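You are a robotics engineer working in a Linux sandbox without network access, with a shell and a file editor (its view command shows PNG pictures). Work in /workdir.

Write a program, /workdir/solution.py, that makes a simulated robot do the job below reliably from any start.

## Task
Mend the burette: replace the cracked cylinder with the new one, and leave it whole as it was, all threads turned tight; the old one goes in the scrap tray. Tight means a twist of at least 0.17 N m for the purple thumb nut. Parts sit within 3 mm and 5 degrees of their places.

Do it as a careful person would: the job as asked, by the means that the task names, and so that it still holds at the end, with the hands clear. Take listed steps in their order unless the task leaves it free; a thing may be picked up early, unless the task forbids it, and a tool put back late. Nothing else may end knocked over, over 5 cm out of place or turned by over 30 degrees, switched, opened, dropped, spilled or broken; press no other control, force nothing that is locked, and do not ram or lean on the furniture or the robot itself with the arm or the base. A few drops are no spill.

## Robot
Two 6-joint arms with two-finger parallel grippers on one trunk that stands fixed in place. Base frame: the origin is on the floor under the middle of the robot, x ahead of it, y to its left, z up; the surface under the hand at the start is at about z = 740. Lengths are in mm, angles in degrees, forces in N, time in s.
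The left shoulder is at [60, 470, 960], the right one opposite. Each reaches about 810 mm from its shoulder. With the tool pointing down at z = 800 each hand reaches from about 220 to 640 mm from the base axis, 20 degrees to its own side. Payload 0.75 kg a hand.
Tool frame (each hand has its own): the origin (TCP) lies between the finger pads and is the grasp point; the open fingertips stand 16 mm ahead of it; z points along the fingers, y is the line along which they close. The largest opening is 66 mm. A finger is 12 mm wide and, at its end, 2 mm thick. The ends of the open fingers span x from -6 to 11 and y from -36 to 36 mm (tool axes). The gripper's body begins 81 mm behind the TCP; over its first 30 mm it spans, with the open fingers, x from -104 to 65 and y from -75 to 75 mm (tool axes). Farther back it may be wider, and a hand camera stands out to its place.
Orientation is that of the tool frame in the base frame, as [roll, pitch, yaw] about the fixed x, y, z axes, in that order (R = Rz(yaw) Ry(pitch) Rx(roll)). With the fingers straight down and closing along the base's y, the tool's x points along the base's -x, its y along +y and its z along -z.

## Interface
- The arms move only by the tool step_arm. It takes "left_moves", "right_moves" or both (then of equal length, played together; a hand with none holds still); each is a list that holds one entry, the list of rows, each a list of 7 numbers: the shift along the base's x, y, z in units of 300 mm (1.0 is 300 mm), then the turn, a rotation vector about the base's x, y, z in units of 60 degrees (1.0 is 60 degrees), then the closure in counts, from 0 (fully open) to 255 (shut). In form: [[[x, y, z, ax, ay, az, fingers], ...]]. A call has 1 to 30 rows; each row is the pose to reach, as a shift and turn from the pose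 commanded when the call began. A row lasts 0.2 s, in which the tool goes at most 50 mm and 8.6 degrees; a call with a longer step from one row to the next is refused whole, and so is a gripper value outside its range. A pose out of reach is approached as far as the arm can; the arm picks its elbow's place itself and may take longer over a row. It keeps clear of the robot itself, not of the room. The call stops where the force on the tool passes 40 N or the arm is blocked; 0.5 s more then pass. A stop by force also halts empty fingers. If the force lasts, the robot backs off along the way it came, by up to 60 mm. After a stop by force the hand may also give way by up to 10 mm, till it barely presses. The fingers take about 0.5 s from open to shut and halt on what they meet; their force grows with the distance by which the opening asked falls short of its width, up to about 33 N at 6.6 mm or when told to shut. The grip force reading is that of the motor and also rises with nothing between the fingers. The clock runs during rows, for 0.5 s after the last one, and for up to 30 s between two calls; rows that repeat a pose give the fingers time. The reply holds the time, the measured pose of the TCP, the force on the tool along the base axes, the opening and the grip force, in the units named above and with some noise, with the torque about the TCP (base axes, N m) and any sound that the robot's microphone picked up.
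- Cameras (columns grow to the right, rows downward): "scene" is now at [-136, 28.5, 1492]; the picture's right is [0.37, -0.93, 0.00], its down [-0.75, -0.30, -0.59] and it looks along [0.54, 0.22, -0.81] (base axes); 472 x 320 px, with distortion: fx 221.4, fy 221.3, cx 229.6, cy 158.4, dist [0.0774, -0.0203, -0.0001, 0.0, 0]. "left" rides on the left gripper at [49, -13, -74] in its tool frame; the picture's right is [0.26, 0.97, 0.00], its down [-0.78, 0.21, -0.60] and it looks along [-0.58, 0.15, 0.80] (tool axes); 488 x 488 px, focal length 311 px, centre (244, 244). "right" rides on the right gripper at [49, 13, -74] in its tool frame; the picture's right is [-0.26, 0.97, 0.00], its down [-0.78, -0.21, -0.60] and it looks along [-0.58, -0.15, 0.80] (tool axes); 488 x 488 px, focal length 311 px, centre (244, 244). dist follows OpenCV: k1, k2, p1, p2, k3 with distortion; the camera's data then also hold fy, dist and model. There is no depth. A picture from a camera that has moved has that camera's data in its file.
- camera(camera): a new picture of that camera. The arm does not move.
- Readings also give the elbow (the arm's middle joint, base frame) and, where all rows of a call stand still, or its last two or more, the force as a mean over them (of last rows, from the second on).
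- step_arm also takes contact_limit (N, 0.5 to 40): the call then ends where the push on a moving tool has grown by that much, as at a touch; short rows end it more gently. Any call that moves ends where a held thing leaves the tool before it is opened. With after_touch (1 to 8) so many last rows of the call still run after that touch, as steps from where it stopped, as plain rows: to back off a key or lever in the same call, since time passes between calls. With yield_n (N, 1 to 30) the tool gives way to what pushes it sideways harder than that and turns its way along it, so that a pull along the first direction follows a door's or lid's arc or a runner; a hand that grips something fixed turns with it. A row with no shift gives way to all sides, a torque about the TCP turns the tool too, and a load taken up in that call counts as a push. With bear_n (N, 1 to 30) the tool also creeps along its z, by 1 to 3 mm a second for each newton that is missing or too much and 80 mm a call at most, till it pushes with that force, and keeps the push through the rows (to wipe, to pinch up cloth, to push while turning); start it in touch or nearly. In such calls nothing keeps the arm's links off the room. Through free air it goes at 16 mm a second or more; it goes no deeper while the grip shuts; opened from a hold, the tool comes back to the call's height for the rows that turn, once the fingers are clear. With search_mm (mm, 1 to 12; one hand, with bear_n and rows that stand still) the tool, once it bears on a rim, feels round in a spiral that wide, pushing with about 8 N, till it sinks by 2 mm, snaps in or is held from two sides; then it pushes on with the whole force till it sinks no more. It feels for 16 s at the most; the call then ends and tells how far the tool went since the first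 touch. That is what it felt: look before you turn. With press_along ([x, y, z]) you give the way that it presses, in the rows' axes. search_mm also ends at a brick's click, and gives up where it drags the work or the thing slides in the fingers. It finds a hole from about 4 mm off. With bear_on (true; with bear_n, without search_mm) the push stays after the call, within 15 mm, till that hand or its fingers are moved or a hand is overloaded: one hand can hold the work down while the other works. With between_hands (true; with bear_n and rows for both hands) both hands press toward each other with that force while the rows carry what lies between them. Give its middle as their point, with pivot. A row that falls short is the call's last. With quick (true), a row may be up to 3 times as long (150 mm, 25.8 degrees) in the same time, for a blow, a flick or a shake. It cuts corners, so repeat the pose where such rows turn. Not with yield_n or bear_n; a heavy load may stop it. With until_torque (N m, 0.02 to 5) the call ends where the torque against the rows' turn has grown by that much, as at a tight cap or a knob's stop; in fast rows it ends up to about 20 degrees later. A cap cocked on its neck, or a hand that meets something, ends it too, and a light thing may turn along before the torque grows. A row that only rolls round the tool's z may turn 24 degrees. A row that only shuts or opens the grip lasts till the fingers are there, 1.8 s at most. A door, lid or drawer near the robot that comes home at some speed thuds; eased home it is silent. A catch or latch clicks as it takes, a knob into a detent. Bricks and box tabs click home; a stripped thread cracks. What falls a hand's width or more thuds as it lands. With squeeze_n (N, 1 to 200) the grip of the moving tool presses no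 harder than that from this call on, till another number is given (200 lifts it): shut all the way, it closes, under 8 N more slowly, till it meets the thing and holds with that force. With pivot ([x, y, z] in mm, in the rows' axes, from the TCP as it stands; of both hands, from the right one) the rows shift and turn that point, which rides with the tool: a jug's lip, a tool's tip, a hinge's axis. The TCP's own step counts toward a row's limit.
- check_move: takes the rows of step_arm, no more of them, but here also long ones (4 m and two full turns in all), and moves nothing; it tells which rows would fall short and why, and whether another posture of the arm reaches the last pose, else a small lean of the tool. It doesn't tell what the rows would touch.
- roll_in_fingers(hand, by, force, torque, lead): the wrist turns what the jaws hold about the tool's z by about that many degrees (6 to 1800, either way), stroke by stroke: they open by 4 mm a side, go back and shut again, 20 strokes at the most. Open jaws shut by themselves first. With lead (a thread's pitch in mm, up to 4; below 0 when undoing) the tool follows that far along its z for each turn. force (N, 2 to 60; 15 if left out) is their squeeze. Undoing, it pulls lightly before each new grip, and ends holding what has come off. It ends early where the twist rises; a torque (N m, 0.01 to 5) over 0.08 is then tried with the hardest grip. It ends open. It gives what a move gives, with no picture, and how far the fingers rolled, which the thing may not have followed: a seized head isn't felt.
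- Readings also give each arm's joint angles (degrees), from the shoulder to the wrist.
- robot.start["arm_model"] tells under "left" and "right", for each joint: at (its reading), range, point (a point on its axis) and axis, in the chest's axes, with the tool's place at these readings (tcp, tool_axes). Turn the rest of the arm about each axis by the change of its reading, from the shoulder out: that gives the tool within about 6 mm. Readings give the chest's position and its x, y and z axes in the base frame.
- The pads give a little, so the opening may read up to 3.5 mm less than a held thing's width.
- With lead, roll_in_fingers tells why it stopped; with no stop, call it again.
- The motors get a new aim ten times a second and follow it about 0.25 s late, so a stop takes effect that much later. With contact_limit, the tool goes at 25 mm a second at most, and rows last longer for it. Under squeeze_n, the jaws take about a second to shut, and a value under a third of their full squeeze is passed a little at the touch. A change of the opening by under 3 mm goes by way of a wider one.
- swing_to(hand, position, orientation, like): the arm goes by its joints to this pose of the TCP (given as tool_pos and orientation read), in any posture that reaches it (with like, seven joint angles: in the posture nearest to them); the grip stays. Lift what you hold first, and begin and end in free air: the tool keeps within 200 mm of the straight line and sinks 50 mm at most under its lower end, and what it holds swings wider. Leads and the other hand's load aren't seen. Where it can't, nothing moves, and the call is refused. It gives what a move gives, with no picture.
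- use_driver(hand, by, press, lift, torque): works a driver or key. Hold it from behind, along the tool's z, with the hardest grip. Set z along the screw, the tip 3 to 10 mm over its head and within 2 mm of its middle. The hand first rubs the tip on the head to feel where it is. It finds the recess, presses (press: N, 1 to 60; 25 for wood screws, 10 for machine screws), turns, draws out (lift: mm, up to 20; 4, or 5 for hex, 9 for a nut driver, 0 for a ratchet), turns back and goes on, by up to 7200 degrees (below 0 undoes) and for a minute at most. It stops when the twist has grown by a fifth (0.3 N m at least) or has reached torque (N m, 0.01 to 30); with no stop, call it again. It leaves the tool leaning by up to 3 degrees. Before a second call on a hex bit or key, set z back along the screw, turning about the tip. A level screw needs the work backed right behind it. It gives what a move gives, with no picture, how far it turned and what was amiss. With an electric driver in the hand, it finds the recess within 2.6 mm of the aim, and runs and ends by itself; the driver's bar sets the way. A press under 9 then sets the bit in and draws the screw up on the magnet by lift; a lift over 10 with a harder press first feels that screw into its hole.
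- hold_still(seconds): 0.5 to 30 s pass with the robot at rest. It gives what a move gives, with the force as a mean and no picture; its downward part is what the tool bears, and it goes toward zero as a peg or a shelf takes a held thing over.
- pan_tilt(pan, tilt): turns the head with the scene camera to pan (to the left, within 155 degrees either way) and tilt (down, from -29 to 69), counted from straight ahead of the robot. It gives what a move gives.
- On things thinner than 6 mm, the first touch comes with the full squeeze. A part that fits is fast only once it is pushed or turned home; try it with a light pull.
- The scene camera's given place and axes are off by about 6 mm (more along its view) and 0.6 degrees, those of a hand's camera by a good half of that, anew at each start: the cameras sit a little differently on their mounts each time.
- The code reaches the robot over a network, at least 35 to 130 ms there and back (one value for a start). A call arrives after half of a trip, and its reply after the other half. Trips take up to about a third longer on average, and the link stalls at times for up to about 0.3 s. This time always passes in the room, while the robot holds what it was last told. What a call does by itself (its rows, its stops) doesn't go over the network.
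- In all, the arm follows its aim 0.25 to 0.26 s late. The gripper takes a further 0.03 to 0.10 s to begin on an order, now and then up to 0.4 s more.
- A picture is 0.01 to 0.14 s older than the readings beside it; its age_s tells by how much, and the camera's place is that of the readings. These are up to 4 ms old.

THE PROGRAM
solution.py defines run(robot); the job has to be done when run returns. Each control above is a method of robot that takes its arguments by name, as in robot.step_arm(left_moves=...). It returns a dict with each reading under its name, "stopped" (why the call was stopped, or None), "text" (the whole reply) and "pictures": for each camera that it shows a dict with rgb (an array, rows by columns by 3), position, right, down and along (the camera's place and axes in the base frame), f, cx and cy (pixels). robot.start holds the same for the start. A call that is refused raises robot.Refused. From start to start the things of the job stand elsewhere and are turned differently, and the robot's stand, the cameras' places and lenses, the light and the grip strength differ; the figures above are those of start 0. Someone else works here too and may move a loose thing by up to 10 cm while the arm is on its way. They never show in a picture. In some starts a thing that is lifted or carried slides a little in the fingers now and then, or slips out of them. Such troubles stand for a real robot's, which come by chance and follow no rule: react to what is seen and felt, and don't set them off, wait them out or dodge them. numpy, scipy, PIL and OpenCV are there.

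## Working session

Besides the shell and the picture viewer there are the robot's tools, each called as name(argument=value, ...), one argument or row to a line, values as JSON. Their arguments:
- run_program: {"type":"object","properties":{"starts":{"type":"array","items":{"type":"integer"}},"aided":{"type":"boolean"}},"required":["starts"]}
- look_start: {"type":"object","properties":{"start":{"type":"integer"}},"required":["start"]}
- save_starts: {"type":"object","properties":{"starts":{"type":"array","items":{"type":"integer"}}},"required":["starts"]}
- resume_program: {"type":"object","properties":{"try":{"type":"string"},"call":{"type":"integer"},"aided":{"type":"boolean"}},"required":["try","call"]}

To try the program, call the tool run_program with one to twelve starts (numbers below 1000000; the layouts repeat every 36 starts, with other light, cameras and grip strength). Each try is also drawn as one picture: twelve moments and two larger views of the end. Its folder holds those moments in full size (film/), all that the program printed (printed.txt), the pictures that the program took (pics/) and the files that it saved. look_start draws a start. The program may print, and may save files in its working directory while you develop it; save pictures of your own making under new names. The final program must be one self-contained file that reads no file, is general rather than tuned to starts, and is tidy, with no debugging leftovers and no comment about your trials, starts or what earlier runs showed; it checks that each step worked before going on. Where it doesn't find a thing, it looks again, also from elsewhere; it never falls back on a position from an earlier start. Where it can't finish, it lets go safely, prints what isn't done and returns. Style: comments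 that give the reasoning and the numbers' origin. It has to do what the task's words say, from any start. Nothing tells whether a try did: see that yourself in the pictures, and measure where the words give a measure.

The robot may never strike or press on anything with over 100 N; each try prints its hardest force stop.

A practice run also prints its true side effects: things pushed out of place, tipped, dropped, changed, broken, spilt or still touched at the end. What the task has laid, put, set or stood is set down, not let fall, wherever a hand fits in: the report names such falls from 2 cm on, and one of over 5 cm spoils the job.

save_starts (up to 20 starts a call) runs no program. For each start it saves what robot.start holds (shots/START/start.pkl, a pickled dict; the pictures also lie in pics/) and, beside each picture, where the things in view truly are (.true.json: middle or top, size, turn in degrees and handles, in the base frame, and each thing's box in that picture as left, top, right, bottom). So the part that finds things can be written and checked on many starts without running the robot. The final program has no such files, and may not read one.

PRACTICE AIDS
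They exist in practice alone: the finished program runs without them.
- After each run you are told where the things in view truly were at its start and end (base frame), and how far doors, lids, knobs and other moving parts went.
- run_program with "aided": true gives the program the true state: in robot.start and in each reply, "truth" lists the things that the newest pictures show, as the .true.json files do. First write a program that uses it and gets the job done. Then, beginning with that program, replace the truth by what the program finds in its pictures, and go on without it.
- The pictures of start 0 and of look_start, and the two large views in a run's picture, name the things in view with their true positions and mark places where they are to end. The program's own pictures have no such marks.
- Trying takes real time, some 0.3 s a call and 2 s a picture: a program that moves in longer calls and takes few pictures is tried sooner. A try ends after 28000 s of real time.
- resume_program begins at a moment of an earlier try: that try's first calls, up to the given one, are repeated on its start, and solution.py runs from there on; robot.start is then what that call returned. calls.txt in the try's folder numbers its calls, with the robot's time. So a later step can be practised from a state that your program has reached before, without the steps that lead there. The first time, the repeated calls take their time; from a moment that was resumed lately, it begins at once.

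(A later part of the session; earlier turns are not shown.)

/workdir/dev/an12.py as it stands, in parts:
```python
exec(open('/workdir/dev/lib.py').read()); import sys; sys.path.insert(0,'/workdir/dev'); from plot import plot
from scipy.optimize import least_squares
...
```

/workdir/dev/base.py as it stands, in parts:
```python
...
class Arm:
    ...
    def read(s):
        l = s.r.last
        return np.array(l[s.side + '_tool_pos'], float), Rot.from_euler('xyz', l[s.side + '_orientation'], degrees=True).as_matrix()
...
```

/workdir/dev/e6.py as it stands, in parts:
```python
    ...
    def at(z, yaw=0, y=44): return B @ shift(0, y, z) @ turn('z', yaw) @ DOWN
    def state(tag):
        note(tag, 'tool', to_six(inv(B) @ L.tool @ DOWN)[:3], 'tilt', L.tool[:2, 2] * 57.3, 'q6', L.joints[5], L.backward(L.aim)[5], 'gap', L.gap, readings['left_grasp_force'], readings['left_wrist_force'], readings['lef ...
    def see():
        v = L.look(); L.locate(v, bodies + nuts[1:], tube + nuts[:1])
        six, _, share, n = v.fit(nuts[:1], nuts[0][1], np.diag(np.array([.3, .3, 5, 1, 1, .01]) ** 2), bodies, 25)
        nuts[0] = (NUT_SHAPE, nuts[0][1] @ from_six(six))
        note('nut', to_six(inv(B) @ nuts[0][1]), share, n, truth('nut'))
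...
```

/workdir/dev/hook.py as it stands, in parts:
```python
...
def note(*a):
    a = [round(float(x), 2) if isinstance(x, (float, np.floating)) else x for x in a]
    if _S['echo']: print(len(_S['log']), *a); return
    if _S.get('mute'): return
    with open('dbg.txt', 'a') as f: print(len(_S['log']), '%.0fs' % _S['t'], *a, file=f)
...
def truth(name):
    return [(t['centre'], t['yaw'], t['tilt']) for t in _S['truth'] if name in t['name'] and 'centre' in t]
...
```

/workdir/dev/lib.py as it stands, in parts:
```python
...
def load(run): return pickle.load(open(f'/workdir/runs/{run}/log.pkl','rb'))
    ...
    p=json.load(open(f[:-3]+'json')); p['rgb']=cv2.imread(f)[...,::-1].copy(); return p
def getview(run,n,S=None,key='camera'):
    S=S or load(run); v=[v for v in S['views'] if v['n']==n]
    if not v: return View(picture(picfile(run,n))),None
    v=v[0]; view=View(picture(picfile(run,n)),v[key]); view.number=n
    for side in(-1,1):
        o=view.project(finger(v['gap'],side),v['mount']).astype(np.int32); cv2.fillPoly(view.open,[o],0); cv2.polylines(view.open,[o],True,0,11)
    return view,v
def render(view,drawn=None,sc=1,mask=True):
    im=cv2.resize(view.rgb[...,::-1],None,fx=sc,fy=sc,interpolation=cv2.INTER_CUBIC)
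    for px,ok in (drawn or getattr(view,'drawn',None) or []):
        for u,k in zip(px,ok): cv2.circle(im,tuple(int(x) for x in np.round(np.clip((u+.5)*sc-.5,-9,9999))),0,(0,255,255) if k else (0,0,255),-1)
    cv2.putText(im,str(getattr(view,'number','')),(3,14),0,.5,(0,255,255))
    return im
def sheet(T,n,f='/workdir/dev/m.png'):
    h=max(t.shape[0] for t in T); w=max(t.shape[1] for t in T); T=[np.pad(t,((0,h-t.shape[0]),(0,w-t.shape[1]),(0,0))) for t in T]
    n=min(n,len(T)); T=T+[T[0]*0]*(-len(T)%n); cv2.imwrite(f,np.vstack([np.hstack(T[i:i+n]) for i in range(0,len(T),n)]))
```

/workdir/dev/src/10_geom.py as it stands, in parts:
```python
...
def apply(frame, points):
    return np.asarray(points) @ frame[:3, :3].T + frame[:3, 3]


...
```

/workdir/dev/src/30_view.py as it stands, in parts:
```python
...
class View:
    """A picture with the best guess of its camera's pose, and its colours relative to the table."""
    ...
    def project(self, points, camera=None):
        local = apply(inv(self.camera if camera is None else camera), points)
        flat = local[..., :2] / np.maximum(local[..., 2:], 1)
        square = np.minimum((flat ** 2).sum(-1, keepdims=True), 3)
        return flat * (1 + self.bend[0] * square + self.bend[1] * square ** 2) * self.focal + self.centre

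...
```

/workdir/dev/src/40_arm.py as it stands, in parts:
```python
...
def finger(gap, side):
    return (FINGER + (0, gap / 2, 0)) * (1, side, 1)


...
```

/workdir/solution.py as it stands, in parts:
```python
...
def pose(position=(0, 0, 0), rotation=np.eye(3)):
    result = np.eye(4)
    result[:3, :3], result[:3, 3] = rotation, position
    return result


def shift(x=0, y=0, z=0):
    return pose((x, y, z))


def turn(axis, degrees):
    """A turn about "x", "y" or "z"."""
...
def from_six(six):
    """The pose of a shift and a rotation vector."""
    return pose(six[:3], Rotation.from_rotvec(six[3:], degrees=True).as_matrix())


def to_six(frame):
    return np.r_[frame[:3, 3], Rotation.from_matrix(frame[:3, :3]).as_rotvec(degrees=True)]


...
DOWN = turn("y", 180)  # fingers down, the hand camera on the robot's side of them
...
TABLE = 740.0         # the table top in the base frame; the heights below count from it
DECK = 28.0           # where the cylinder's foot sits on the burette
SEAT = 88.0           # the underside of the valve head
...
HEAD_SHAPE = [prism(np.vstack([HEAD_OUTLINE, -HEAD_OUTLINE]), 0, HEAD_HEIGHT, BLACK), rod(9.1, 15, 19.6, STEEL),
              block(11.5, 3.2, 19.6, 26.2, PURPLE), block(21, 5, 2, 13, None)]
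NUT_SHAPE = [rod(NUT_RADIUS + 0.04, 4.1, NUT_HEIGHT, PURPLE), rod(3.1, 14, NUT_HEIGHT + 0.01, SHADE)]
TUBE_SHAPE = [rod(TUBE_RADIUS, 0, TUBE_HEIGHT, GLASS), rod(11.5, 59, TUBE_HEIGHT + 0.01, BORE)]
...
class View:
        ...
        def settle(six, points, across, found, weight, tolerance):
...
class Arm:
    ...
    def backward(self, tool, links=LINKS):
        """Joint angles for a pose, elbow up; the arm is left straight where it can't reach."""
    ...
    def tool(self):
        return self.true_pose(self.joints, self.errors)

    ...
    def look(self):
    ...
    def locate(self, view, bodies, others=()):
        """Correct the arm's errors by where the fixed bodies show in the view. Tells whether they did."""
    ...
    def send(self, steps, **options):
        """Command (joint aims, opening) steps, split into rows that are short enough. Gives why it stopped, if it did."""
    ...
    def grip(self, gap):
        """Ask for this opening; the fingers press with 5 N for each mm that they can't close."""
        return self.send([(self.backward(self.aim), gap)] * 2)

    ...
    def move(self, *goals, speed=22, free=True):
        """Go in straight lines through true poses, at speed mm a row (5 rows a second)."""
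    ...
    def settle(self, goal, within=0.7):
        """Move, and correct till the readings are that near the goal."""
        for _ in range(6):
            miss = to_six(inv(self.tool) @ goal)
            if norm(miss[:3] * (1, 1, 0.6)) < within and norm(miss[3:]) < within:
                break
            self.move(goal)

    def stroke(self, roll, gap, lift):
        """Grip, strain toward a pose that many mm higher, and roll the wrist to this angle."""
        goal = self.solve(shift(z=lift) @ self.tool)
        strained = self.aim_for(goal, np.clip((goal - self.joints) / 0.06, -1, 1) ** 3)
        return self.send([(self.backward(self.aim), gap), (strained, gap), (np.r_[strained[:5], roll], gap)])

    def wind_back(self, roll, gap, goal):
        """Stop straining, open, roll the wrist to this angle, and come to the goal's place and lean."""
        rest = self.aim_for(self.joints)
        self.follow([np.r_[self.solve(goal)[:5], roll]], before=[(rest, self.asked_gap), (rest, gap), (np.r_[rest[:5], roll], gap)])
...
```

```bash
cd /workdir && cp dev/e6.py dev/e8.py && cat >> dev/e8.py <<'EOF'
    def P(x, y, z, yaw=0): return B @ shift(x, y, z) @ turn('z', yaw) @ DOWN
    def tour(fixed, others, z=165):
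        for yaw in (-75, 0, 75):
            L.move(B @ turn('z', yaw) @ shift(-45, 0, z) @ DOWN); L.locate(L.look(), fixed, others)
        L.move(B @ shift(-110, 0, z - 50) @ turn('y', -15) @ DOWN); L.locate(L.look(), fixed, others)
        L.move(P(-45, 0, z))
    L.move(P(-40, 160, 155), P(-40, 160, 40)); L.look()
    L.move(P(-40, 160, 17), speed=5, free=False); state('down'); L.grip(40); L.look(); L.move(P(-40, 160, 60)); L.look(); note(truth('nut'))
    L.move(P(-40, 160, 170)); L.grip(66)
    nuts.pop(0)
    tour(bodies + nuts, tube)
    L.move(at(145, 0, -44)); L.grip(36); see(); L.settle(at(123, 0, -44)); see()
    for k in range(12):
        L.wind_back(-160, 34, at(122.5 + .9 * k, 0, -44)); state('back')
        z = L.tool[2, 3]
        L.stroke(160, 17 if k == 0 else 20, 4); state('stroke')
        if L.tool[2, 3] - z > 3.2: break
    L.move(shift(z=25) @ L.tool); state('up'); L.look()
    L.move(P(40, 160, 155), P(40, 160, 40))
    L.move(P(40, 160, 17), speed=5, free=False); state('down'); L.grip(40); L.move(P(40, 160, 170)); L.grip(66)
    tour(bodies, tube)
    # head
    L.move(P(0, 0, 150, -90)); L.grip(56); L.locate(L.look(), bodies, tube)
    L.settle(P(0, 0, 106, -90)); L.look(); L.grip(28); state('head'); L.look()
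    L.move(P(0, 0, 150, -90), speed=5, free=False); state('up'); L.look(); note(truth('head'), truth('cracked'))
    L.move(P(-130, 100, 160, -90), P(-130, 100, 40, -90)); L.look()
    L.move(P(-130, 100, 14, -90), speed=5, free=False); state('down'); L.grip(60); L.move(P(-130, 100, 90, -90)); L.look(); note(truth('head'))
    L.move(P(-130, 100, 170, -90)); L.grip(66)
    tour(bodies[:1], tube)
    L.move(P(0, 0, 130, -90)); L.grip(50); L.locate(L.look(), bodies[:1], tube)
    L.settle(P(0, 0, 84, -90)); L.look(); L.grip(26); state('tube'); L.look()
    for z in (94, 104, 114, 124, 134, 144, 190):
        L.move(P(0, 0, z, -90), speed=5, free=False); state('up')
    L.look(); note(truth('cracked'))
    L.move(P(-130, -60, 190, -90), P(-130, -60, 75, -90)); L.look()
    L.move(P(-130, -60, 52, -90), speed=5, free=False); state('down'); L.grip(60); L.move(P(-130, -60, 110, -90)); L.look(); note(truth('cracked'))
    L.move(P(-130, -60, 170, -90)); L.grip(66)
    tour(bodies[:1], [])
REPLAY = ('013_start0', 46)
EOF
cat dev/src/*.py dev/e8.py dev/hook.py > solution.py
```

```text
(no output)
```

resume_program(
  try="013_start0",
  call=46,
  aided=true,
)

```text
start 0: the program ran to its end; ended at 355 s after 122 calls; force stops 0; side effects: none; picture: runs/014_start0/film.png
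truly, at the start (base frame, mm): new cylinder middle [361.0, 49.0, 770.0], turned -40.0 degrees; valve head middle [450.0, 170.0, 841.0], turned -90.0 degrees; purple thumb nut middle [450.0, 214.0, 850.0], turned -90.0 degrees; purple thumb nut middle [450.0, 126.0, 850.0], turned -90.0 degrees; cracked cylinder middle [450.0, 170.0, 798.0], turned -90.0 degrees; scrap top [570.0, 68.0, 744.0], turned 89.0 degrees; scrap tray middle [570.0, 68.0, 754.0], turned 89.0 degrees
truly, at the end (base frame, mm): new cylinder middle [361.0, 49.0, 770.0], turned -40.0 degrees; valve head middle [322.0, 267.0, 753.0], turned -90.0 degrees; purple thumb nut middle [414.0, 327.0, 747.0], turned -143.0 degrees; purple thumb nut middle [491.0, 328.0, 747.0], turned -148.0 degrees; cracked cylinder middle [321.0, 108.0, 770.0], turned -90.0 degrees; scrap top [570.0, 68.0, 744.0], turned 89.0 degrees; scrap tray middle [570.0, 68.0, 754.0], turned 89.0 degrees; burette leaflet middle [767.0, 116.0, 873.0], turned -98.0 degrees
```

```bash
cd /workdir && ls runs | tail -3; cat runs/014*/dbg.txt | awk '$1>46' | grep -v "follow" | cut -c1-170 | sed 's/ sd \[.*//'
```

```text
012_start8
013_start0
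014_start0
50 115s down tool [-37.07 159.18  21.21] tilt [ 0.39 -0.31] q6 21.58 21.7 gap 23.9 19.4 [-1.3, 1.3, 2.9] [-0.07, -0.11, 0.0]
54 118s [([414.0, 327.0, 747.0], -143.0, 0), ([450.0, 126.0, 850.0], -90.0, 0)]
58 126s locate left pic 19 [-1.28  0.65 -0.3   0.03  0.43 -0.12] share 0.87 427
60 130s locate left pic 20 [-0.02  0.62  0.03  0.04  0.05  0.  ] share 0.89 344
62 134s locate left pic 21 [-0.56  0.95  0.04 -0.23  0.17  0.13] share 0.88 449
64 138s locate left pic 22 [ 0.64  0.02  0.51 -0.23 -0.02  0.02] share 0.90 616
68 145s locate left pic 23 [-1.68 -0.78  0.31 -0.06  0.11  0.06] share 0.81 358
68 145s nut [ -0.02 -43.91 102.98  -0.11   0.35  -0.  ] 0.99 105 [([414.0, 327.0, 747.0], -143.0, 0), ([450.0, 126.0, 850.0], -90.0, 0)]
74 152s locate left pic 24 [ 0.43 -0.13 -0.09  0.03  0.03 -0.08] share 0.75 307
74 152s nut [  0.02 -43.92 102.67  -0.15   0.43   0.  ] 0.83 105 [([414.0, 327.0, 747.0], -143.0, 0), ([450.0, 126.0, 850.0], -90.0, 0)]
75 156s back tool [ -0.59 -43.31 121.91] tilt [-0.28  0.07] q6 -160.06 -159.9 gap 34.3 0.0 [-1.8, 2.2, -2.7] [-0.19, -0.18, -0.03]
76 160s stroke tool [ -0.71 -43.32 123.2 ] tilt [-0.36  0.15] q6 159.34 160.0 gap 23.4 32.2 [1.5, -2.0, -7.0] [-0.19, -0.31, -0.1]
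77 165s back tool [  0.28 -42.89 122.4 ] tilt [0.07 0.15] q6 -159.96 -159.87 gap 34.3 0.1 [-0.6, 1.5, -1.3] [-0.09, -0.22, 0.0]
78 169s stroke tool [ -0.74 -43.32 123.89] tilt [-0.19  0.25] q6 159.45 160.0 gap 23.9 19.5 [-8.1, 8.2, -10.2] [-0.19, -0.27, -0.06]
79 174s back tool [  0.57 -43.28 124.31] tilt [0.07 0.14] q6 -160.06 -159.88 gap 34.1 0.0 [-0.1, 0.9, -1.0] [-0.11, -0.01, -0.04]
80 178s stroke tool [ -0.34 -44.02 126.62] tilt [-0.27  0.2 ] q6 159.2 160.0 gap 23.7 17.7 [5.3, -5.2, -8.9] [-0.15, -0.19, -0.09]
81 183s back tool [  0.17 -44.19 126.06] tilt [0.12 0.01] q6 -159.91 -159.87 gap 34.6 0.0 [-0.7, 1.0, -1.5] [-0.09, -0.21, -0.05]
82 187s stroke tool [ -0.54 -44.21 127.36] tilt [-0.17  0.02] q6 159.1 160.0 gap 23.9 19.2 [-1.5, 0.6, -10.6] [-0.18, -0.17, -0.06]
83 192s back tool [  0.26 -43.89 126.95] tilt [0.04 0.05] q6 -160.07 -159.88 gap 33.8 0.1 [1.4, -1.4, -0.4] [-0.02, 0.08, -0.01]
84 196s stroke tool [ -0.04 -44.5  129.18] tilt [-0.17  0.02] q6 159.16 160.0 gap 23.9 19.0 [0.3, -0.9, -11.8] [-0.11, -0.03, -0.03]
85 201s back tool [  0.66 -44.08 128.17] tilt [0.11 0.01] q6 -159.78 -159.87 gap 33.8 0.0 [5.2, -5.2, 0.5] [0.1, -0.02, -0.01]
86 205s stroke tool [ -0.15 -44.8  130.09] tilt [-0.06 -0.03] q6 159.52 160.0 gap 23.4 15.9 [-1.8, 1.0, -15.5] [-0.01, -0.01, -0.08]
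87 210s back tool [ -0.87 -43.62 128.83] tilt [-0.23  0.24] q6 -159.76 -159.89 gap 34.6 0.0 [-10.2, 8.0, -3.3] [-0.18, -0.18, -0.01]
88 214s stroke tool [ -0.6  -43.41 133.16] tilt [-0.2   0.23] q6 159.37 160.0 gap 24.2 19.3 [5.7, -4.6, -5.4] [-0.15, -0.15, -0.03]
89 216s up tool [ -0.54 -43.28 155.31] tilt [-0.27  0.29] q6 159.39 159.45 gap 24.2 19.1 [4.1, -3.2, -0.5] [0.16, 0.21, 0.07]
93 226s down tool [ 40.51 159.56  21.16] tilt [0.19 0.09] q6 18.39 18.34 gap 24.2 19.2 [-6.5, 3.7, 2.6] [0.05, -0.18, -0.02]
98 235s locate left pic 26 [ 0.29 -0.56  0.01 -0.33 -0.01 -0.15] share 0.86 376
100 239s locate left pic 27 [ 0.27  0.27 -0.02  0.06  0.04 -0.01] share 0.90 317
102 243s locate left pic 28 [-0.33 -0.35  0.04 -0.04  0.2   0.06] share 0.83 356
104 247s locate left pic 29 [ 0.27  0.33 -0.52 -0.14  0.03  0.05] share 0.90 557
108 256s locate left pic 30 [-0.69 -0.25  0.27 -0.2   0.09 -0.1 ] share 0.90 418
113 262s head tool [  0.31   0.38 105.96] tilt [-0.04  0.15] q6 -52.28 -52.3 gap 35.6 32.4 [-4.7, 4.3, -0.5] [-0.2, -0.16, -0.02]
115 266s up tool [ -0.21  -0.14 147.69] tilt [-0.09 -0.03] q6 -52.52 -52.32 gap 35.6 33.1 [7.8, -5.5, -0.6] [0.05, 0.06, 0.01]
116 266s [([450.0, 169.0, 883.0], -90.0, 0)] [([450.0, 170.0, 798.0], -90.0, 0)]
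119 272s down tool [-129.37   97.71   17.83] tilt [ 0.42 -0.1 ] q6 -51.36 -51.98 gap 35.6 32.6 [0.4, -0.6, 9.4] [0.25, 0.34, -0.05]
122 276s [([322.0, 267.0, 753.0], -90.0, 0)]
126 281s locate left pic 36 [ 0.1   0.46 -0.52  0.01  0.03  0.13] share 0.98 252
128 285s locate left pic 37 [-0.07  0.34  0.14  0.12  0.13 -0.  ] share 0.95 198
130 290s locate left pic 38 [ 0.01 -0.08  0.12 -0.03  0.16 -0.  ] share 0.99 256
132 294s locate left pic 39 [ 0.15 -0.24 -0.88  0.03 -0.09 -0.02] share 0.89 357
136 302s locate left pic 40 [-0.05  0.17  0.86 -0.08 -0.   -0.01] share 0.89 266
142 310s tube tool [ 0.45 -0.   84.54] tilt [0.03 0.12] q6 -52.38 -52.6 gap 29.4 13.1 [-4.1, 3.1, -0.7] [-0.07, 0.08, -0.02]
144 312s up tool [-0.17  0.27 92.45] tilt [0.02 0.  ] q6 -52.48 -52.66 gap 29.4 13.4 [-4.6, 3.4, -2.0] [-0.17, -0.16, 0.0]
145 313s up tool [  0.17   0.22 102.41] tilt [-0.17  0.18] q6 -52.86 -52.66 gap 29.4 12.6 [-6.2, 5.0, -2.2] [-0.1, -0.09, -0.04]
146 315s up tool [  1.38   0.33 111.54] tilt [-0.08 -0.04] q6 -53.01 -52.66 gap 29.4 13.3 [10.3, -8.5, -1.5] [0.19, 0.15, 0.01]
147 317s up tool [  0.84  -0.19 122.79] tilt [ 0.1  -0.17] q6 -52.97 -52.67 gap 29.4 13.0 [8.2, -6.9, -0.3] [0.06, -0.09, -0.01]
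148 319s up tool [  1.59  -0.11 131.22] tilt [0.07 0.02] q6 -52.7 -52.67 gap 29.4 12.8 [9.0, -6.7, 0.2] [0.06, 0.1, -0.02]
149 321s up tool [ -0.69   0.74 142.23] tilt [-0.04  0.1 ] q6 -52.69 -52.67 gap 29.4 13.4 [2.7, -2.0, -1.3] [-0.02, 0.12, 0.0]
150 324s up tool [ -0.11  -0.08 188.13] tilt [-0.2   0.13] q6 -52.76 -52.68 gap 29.4 13.0 [-4.9, 5.4, -3.1] [-0.16, -0.1, -0.02]
151 324s [([450.0, 170.0, 901.0], -90.0, 0)]
154 331s down tool [-129.98  -61.86   56.22] tilt [ 0.26 -0.26] q6 -36.17 -36.5 gap 29.4 13.0 [-4.8, 6.1, 0.9] [-0.2, -0.23, 0.02]
157 334s [([321.0, 108.0, 770.0], -90.0, 0)]
161 340s locate left pic 46 [-0.17 -0.1  -0.54 -0.01  0.23 -0.02] share 0.97 266
163 344s locate left pic 47 [-0.49  0.   -0.08  0.11  0.04  0.03] share 0.96 209
165 348s locate left pic 48 [-0.1   0.24  0.31 -0.02  0.21  0.02] share 0.98 272
167 352s locate left pic 49 [ 0.39  0.24 -0.45 -0.09 -0.06 -0.05] share 0.91 372
168 355s real 275.81 cpu 6.18 pics 49
```

```bash
cd /workdir && python3 - <<'EOF'
f='dev/lib.py'; s=open(f).read()
s=s[:s.index('def getview')]+'''def getpic(S,n):
    p=[p for _,_,o in S['log'] for p in o['pictures'].values()][n-1]; return {**p,'rgb':cv2.imdecode(S['pics'][n-1],1)}
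def getview(run,n,S=None,key='camera'):
    S=S or load(run); v=[v for v in S['views'] if v['n']==n]
    if not v: view=View(getpic(S,n)); view.number=n; return view,None
    v=v[0]; view=View(getpic(S,n),v[key]); view.number=n
    for side in(-1,1):
        o=view.project(finger(v['gap'],side),v['mount']).astype(np.int32); cv2.fillPoly(view.open,[o],0); cv2.polylines(view.open,[o],True,0,11)
    return view,v
'''+s[s.index('def render'):]
open(f,'w').write(s)
EOF
cat > dev/zoom.py <<'EOF'
# zoom.py run cols scale half x,y,z n n n : crops about a world point
import sys; exec(open('/workdir/dev/lib.py').read())
r,cols,sc,h,*ns=sys.argv[1:]; S=load(r); T=[]; sc=float(sc); h=int(h)
for n in ns:
    if ',' in n: p=np.array([float(x) for x in n.split(',')]); continue
    over=n.endswith('o'); view,v=getview(r,int(n.strip('o')),S); u=view.project(p) if len(p)==3 else p
    im=render(view,v and v['drawn'] if over else None,sc); T.append(cv2.getRectSubPix(im,(int(2*h*sc),)*2,tuple(np.round(u*sc)+.5)))
sheet(T,int(cols))
EOF
python3 dev/zoom.py 014_start0 3 1.8 130 450,170,835 28 29 450,170,810 38 39 450,170,790 48 49
```

```text
(no output)
```

View /workdir/dev/m.png

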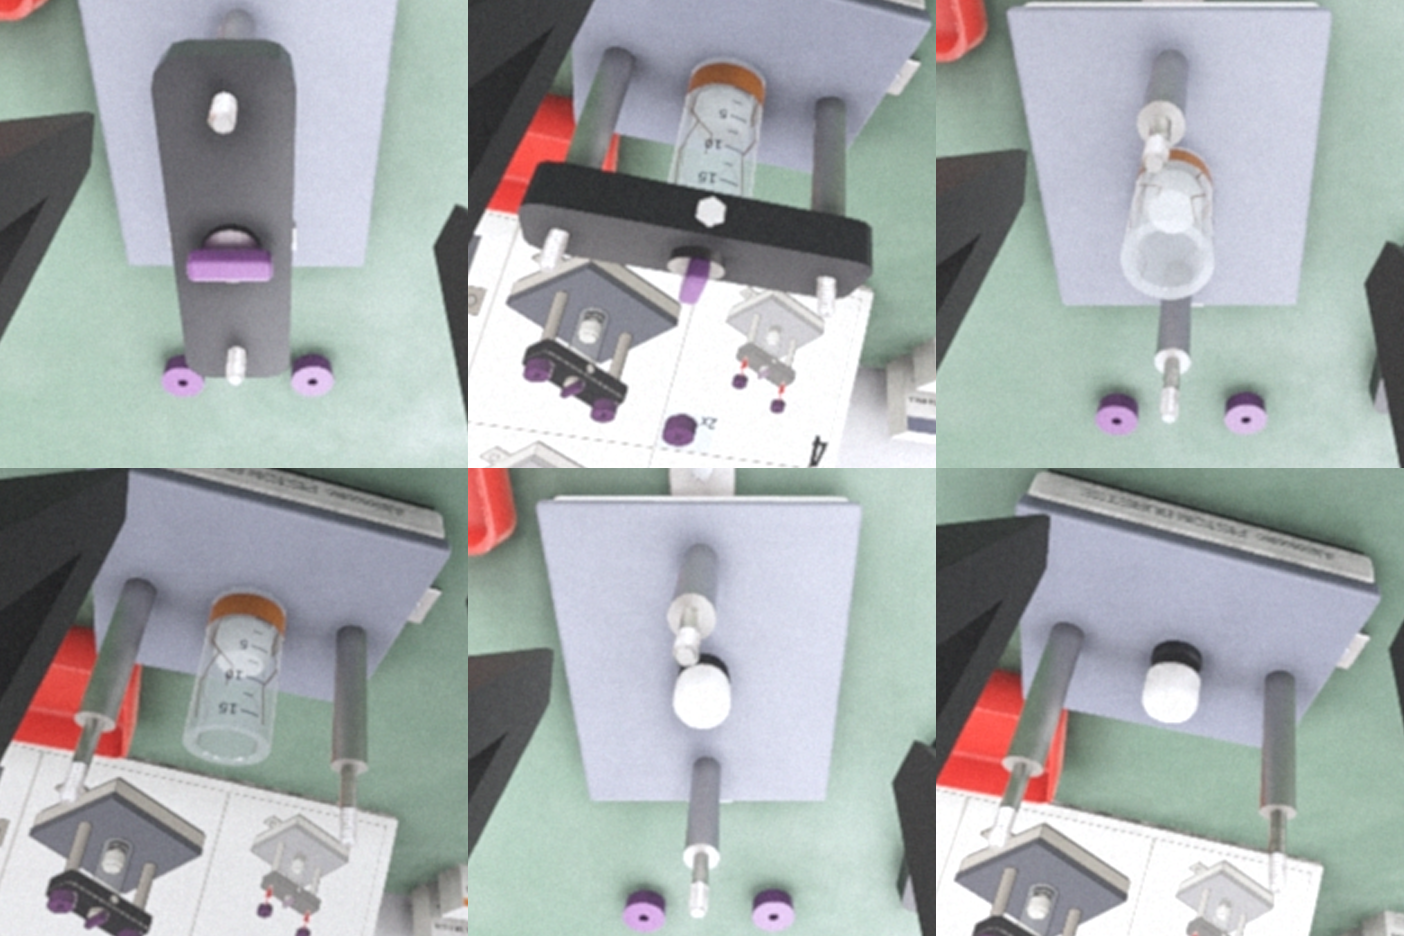

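```bash
cd /workdir && python3 dev/zoom.py 014_start0 3 1.2 190 250,200 16 18 33 35 43 45
```

```text
(no output)
```

View /workdir/dev/m.png

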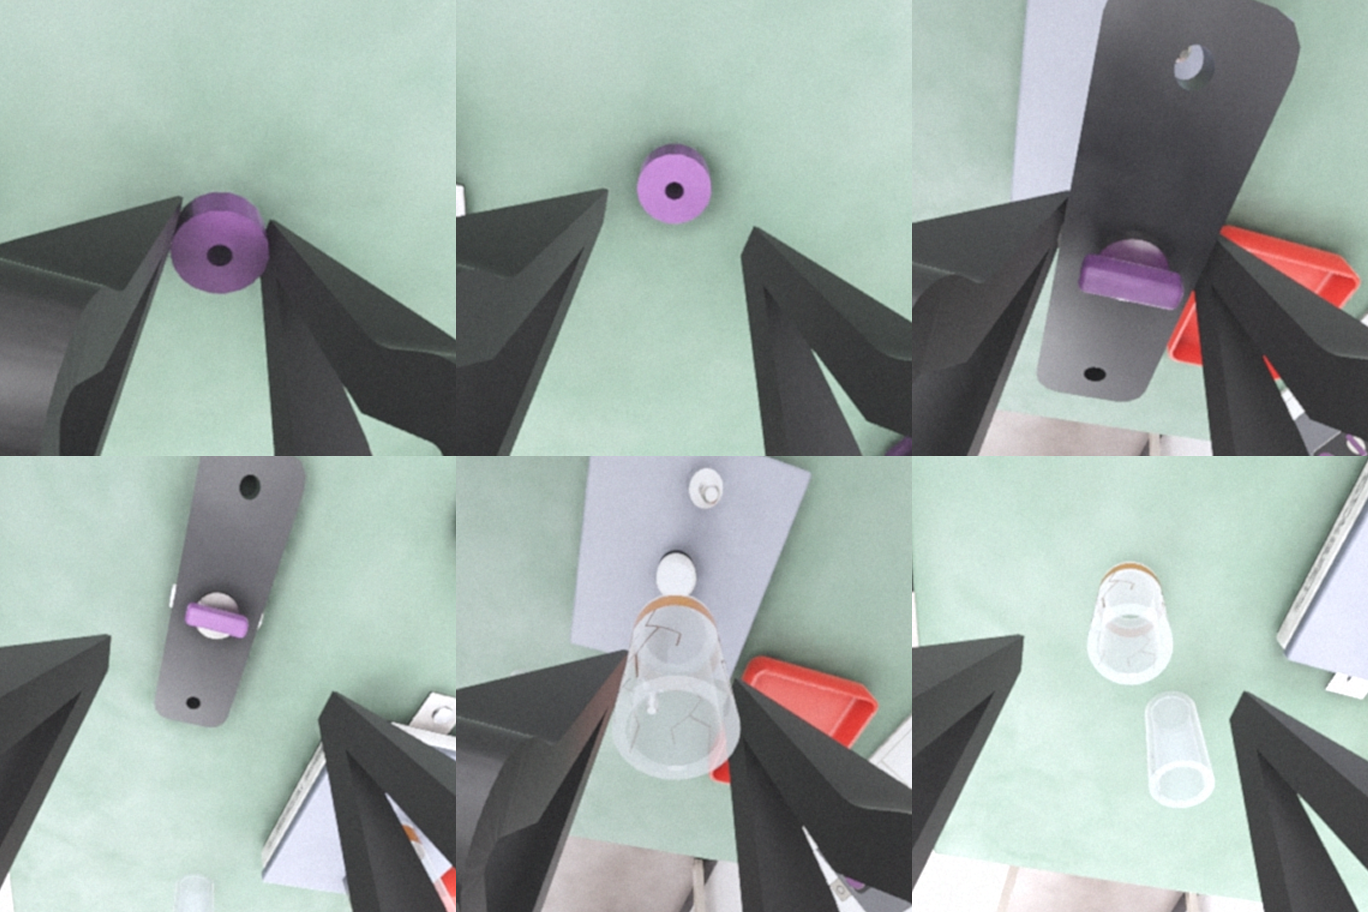

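```bash
cd /workdir && cat > dev/an13.py <<'EOF'
exec(open('/workdir/dev/lib.py').read())
S=load('014_start0'); B=shift(450,170,740); T=[]
def circ(view,im,sc,x,y,z,r,col=(0,0,255)):
    a=np.linspace(0,2*np.pi,40); p=view.project(apply(B,np.c_[x+r*np.cos(a),y+r*np.sin(a),z+0*a]))
    for u in p: cv2.circle(im,tuple(int(k) for k in np.round((u+.5)*sc-.5)),0,col,-1)
def crop(n,c,C,sc=5,h=34):
    view,v=getview('',n,S); im=render(view,None,sc)
    for k in C: circ(view,im,sc,*k)
    u=view.project(apply(B,c)); T.append(cv2.getRectSubPix(im,(2*h*sc,)*2,tuple(np.round(u*sc)+.5)))
for n in (46,47,48,49): crop(n,(0,0,42),[(0,0,27,10),(0,0,38,10.7),(0,0,50,10.7),(0,0,53,8)])
for n,y in ((26,44),(28,-44),(29,44),(48,-44)): crop(n,(0,y,106),[(0,y,103,3),(0,y,111,3),(0,y,113,2)]+[(0,y,87,6.4)]*(n>40))
for n in (36,38,39,40): crop(n,(0,0,88),[(0,0,88,15),(0,0,88,11)],sc=3,h=56)
sheet(T,4)
EOF
python3 dev/an13.py
```

```text
(no output)
```

View /workdir/dev/m.png

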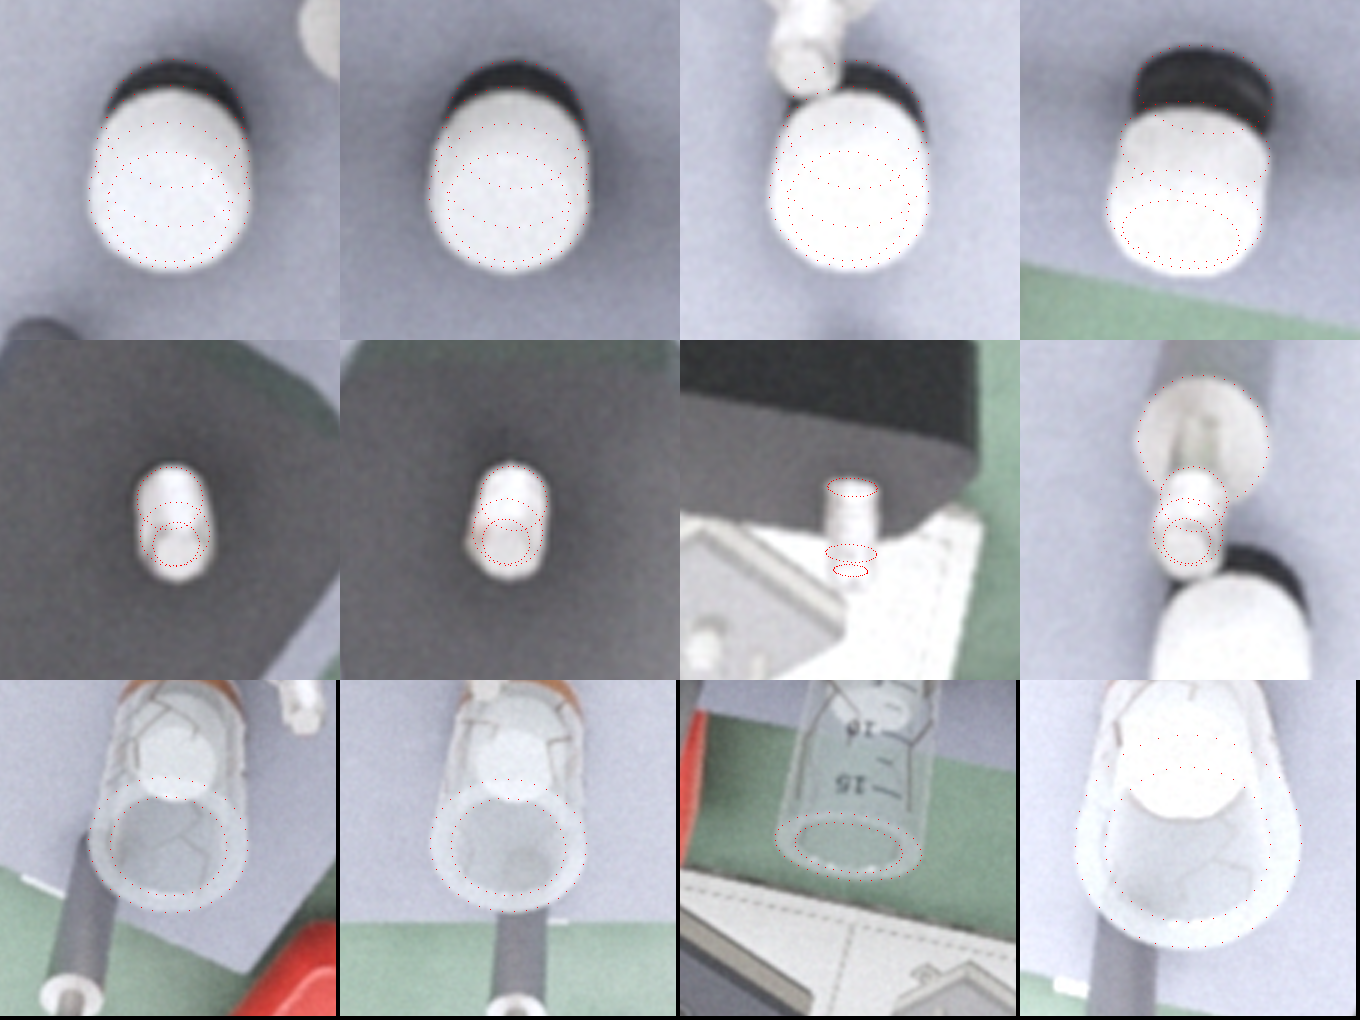

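```bash
cd /workdir && cp dev/e8.py dev/e9.py && sed -i '/^REPLAY/d' dev/e9.py && cat >> dev/e9.py <<'EOF'
    # ---- reassembly
    base = bodies[:1]
    C = shift(361, 49, TABLE)
    for yaw in (-30, 10, 50, 90, 130):
        L.move(C @ turn('z', yaw) @ shift(-35, 0, 125) @ DOWN); L.look()
    def fit(shape, frame, spread, others=(), reach=25):
        v = L.look(); six, cov, share, n = v.fit([(shape, frame)], frame, np.diag(np.array(spread) ** 2), others, reach)
        note('fit', v.number, six, share, n, np.sqrt(np.diag(cov))); return frame @ from_six(six)
    def inhand(shape, held, fixed, others=()):
        v = L.look(); L.locate(v, fixed, [*others, (shape, L.tool @ held)])
        anchor = L.tool @ shift(z=10)
        six, cov, share, n = v.fit([(shape, L.tool @ held)], anchor, np.diag(np.array([2, .4, 1.5, .6, 3, .6]) ** 2), [*fixed, *others], 15)
        held = shift(z=10) @ from_six(six) @ shift(z=-10) @ held
        note('inhand', v.number, six, share, n, np.sqrt(np.diag(cov)), 'at', to_six(inv(B) @ L.tool @ held)); return held
    def put(shape, held, place, entry, fixed, others, name):
        L.move(shift(z=entry + 8) @ place @ inv(held)); held = inhand(shape, held, fixed, others)
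        L.settle(shift(z=entry + 2.5) @ place @ inv(held)); held = inhand(shape, held, fixed, others)
        L.settle(shift(z=entry + 2.5) @ place @ inv(held))
        for z in (entry - 5, -2):
            L.move(shift(z=z) @ place @ inv(held), speed=3, free=False); state('put'); note('part', to_six(inv(place) @ L.tool @ held), z, truth(name)); held = inhand(shape, held, fixed, others); note(truth(name))
        return held
    L.move(C @ shift(z=100) @ turn('z', -40) @ DOWN); C = fit(TUBE_SHAPE, C, [4, 4, 1.5, .5, .5, .01])
    L.grip(50); L.settle(pose(C[:3, 3]) @ shift(z=56) @ turn('z', -40) @ DOWN, 1); C = fit(TUBE_SHAPE, C, [4, 4, 1.5, .5, .5, .01])
    L.grip(24); held = inv(L.tool) @ C @ turn('z', 50); held = inhand(TUBE_SHAPE, held, base)
    L.move(shift(z=130) @ L.tool, B @ shift(z=130) @ inv(held))
    put(TUBE_SHAPE, held, B @ shift(z=DECK), 26, base, [], 'new')
    L.grip(45); L.move(P(0, 0, 160, -90)); L.look(); note(truth('new'))
    tube = [(TUBE_SHAPE, B @ shift(z=DECK))]
    H = shift(322, 267, TABLE)
    L.grip(60); L.move(H @ shift(z=160) @ turn('z', -90) @ DOWN, H @ shift(z=70) @ turn('z', -90) @ DOWN); H = fit(HEAD_SHAPE, H, [4, 4, 1.5, .5, .5, 3])
    L.settle(H @ shift(z=19) @ turn('z', -90) @ DOWN, 1); H = fit(HEAD_SHAPE, H, [4, 4, 1.5, .5, .5, 3])
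    L.grip(28); held = inv(L.tool) @ H; held = inhand(HEAD_SHAPE, held, base)
    L.move(shift(z=135) @ L.tool, B @ shift(z=135) @ inv(held))
    put(HEAD_SHAPE, held, B @ shift(z=SEAT), 27, base, tube, 'head')
    L.grip(52); L.move(P(0, 0, 160, -90)); L.look(); note(truth('head'))
    for N, y in ((shift(414, 327, TABLE), 44), (shift(491, 328, TABLE), -44)):
        L.move(N @ shift(z=160) @ DOWN, N @ shift(z=55) @ DOWN); N = fit(NUT_SHAPE, N, [4, 4, 1.5, .5, .5, .01])
        L.grip(40); L.settle(pose(N[:3, 3]) @ shift(z=20) @ DOWN, 1); N = fit(NUT_SHAPE, N, [4, 4, 1.5, .5, .5, .01])
        L.grip(21); held = inv(L.tool) @ N; held = inhand(NUT_SHAPE, held, base)
        L.move(shift(z=135) @ L.tool, B @ shift(0, y, 135) @ inv(held))
        held = put(NUT_SHAPE, held, B @ shift(0, y, 108), 7, bodies, tube, 'nut')
        L.stroke(160, 21, -2); state('unwind'); L.look(); note(truth('nut'))
        for k in range(9):
            L.stroke(-160, 22.5, -2); state('stroke'); L.look(); note(truth('nut'))
            if k == 0: L.stroke(-160, 21, 3); state('pull')
            L.wind_back(160, 34, at(max(122.5, 127.5 - .9 * k), 0, y)); state('back')
        L.grip(15)
        for k in range(10):
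            a = L.backward(L.aim); L.send([(a - np.eye(6)[5] * 3 * (j + 1), 15) for j in range(6)]); state('tighten')
            if k % 3 == 0: L.look(); note(truth('nut'))
        L.grip(36); L.move(shift(z=45) @ L.tool); L.wind_back(20, 50, L.tool)
REPLAY = ('014_start0', 168)
EOF
cat dev/src/*.py dev/e9.py dev/hook.py > solution.py; tail -2 runs/014_start0/calls.txt
```

```text
167 351.9 s camera
168 354.9 s step_arm
```

resume_program(
  try="014_start0",
  call=168,
  aided=true,
)

```text
start 0: the program crashed; ended at 562 s after 105 calls; force stops 1, the hardest at 64 N; side effects: pb nut0 is still touched; picture: runs/015_start0/film.png
truly, at the start (base frame, mm): new cylinder middle [361.0, 49.0, 770.0], turned -40.0 degrees; valve head middle [450.0, 170.0, 841.0], turned -90.0 degrees; purple thumb nut middle [450.0, 214.0, 850.0], turned -90.0 degrees; purple thumb nut middle [450.0, 126.0, 850.0], turned -90.0 degrees; cracked cylinder middle [450.0, 170.0, 798.0], turned -90.0 degrees; scrap top [570.0, 68.0, 744.0], turned 89.0 degrees; scrap tray middle [570.0, 68.0, 754.0], turned 89.0 degrees
truly, at the end (base frame, mm): new cylinder middle [450.0, 169.0, 798.0], turned -90.0 degrees; valve head middle [451.0, 170.0, 841.0], turned -90.0 degrees; purple thumb nut middle [450.0, 214.0, 850.0], turned 117.0 degrees; purple thumb nut middle [491.0, 328.0, 747.0], turned -148.0 degrees; cracked cylinder middle [321.0, 108.0, 770.0], turned -90.0 degrees; scrap top [570.0, 68.0, 744.0], turned 89.0 degrees; scrap tray middle [570.0, 68.0, 754.0], turned 89.0 degrees; burette leaflet middle [767.0, 116.0, 873.0], turned -98.0 degrees; folded purple works t-shirt middle [457.0, 655.0, 769.0], turned -89.0 degrees; folded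 purple works t-shirt middle [452.0, 657.0, 749.0], turned -91.0 degrees
Traceback (most recent call last):
  File "solution.py", line 778, in run
    try: _run(Logged(robot, globals().get('REPLAY')))
         ~~~~^^^^^^^^^^^^^^^^^^^^^^^^^^^^^^^^^^^^^^^^
  File "solution.py", line 722, in run
    L.wind_back(160, 34, at(max(122.5, 127.5 - .9 * k), 0, y)); state('back')
    ~~~~~~~~~~~^^^^^^^^^^^^^^^^^^^^^^^^^^^^^^^^^^^^^^^^^^^^^^^
  File "solution.py", line 607, in wind_back
    self.follow([np.r_[self.solve(goal)[:5], roll]], before=[(rest, self.asked_gap), (rest, gap), (np.r_[rest[:5], roll], gap)])
    ~~~~~~~~~~~^^^^^^^^^^^^^^^^^^^^^^^^^^^^^^^^^^^^^^^^^^^^^^^^^^^^^^^^^^^^^^^^^^^^^^^^^^^^^^^^^^^^^^^^^^^^^^^^^^^^^^^^^^^^^^^^^
  File "solution.py", line 562, in follow
    raise Trouble(f"the {self.side} arm was stopped: {stopped}")
<run_path>.Trouble: the left arm was stopped: stopped in row 11 (left hand): the force on the tool passed its limit at 64 N (the readings are from after the stop); the commanded pose is now the measured one
```

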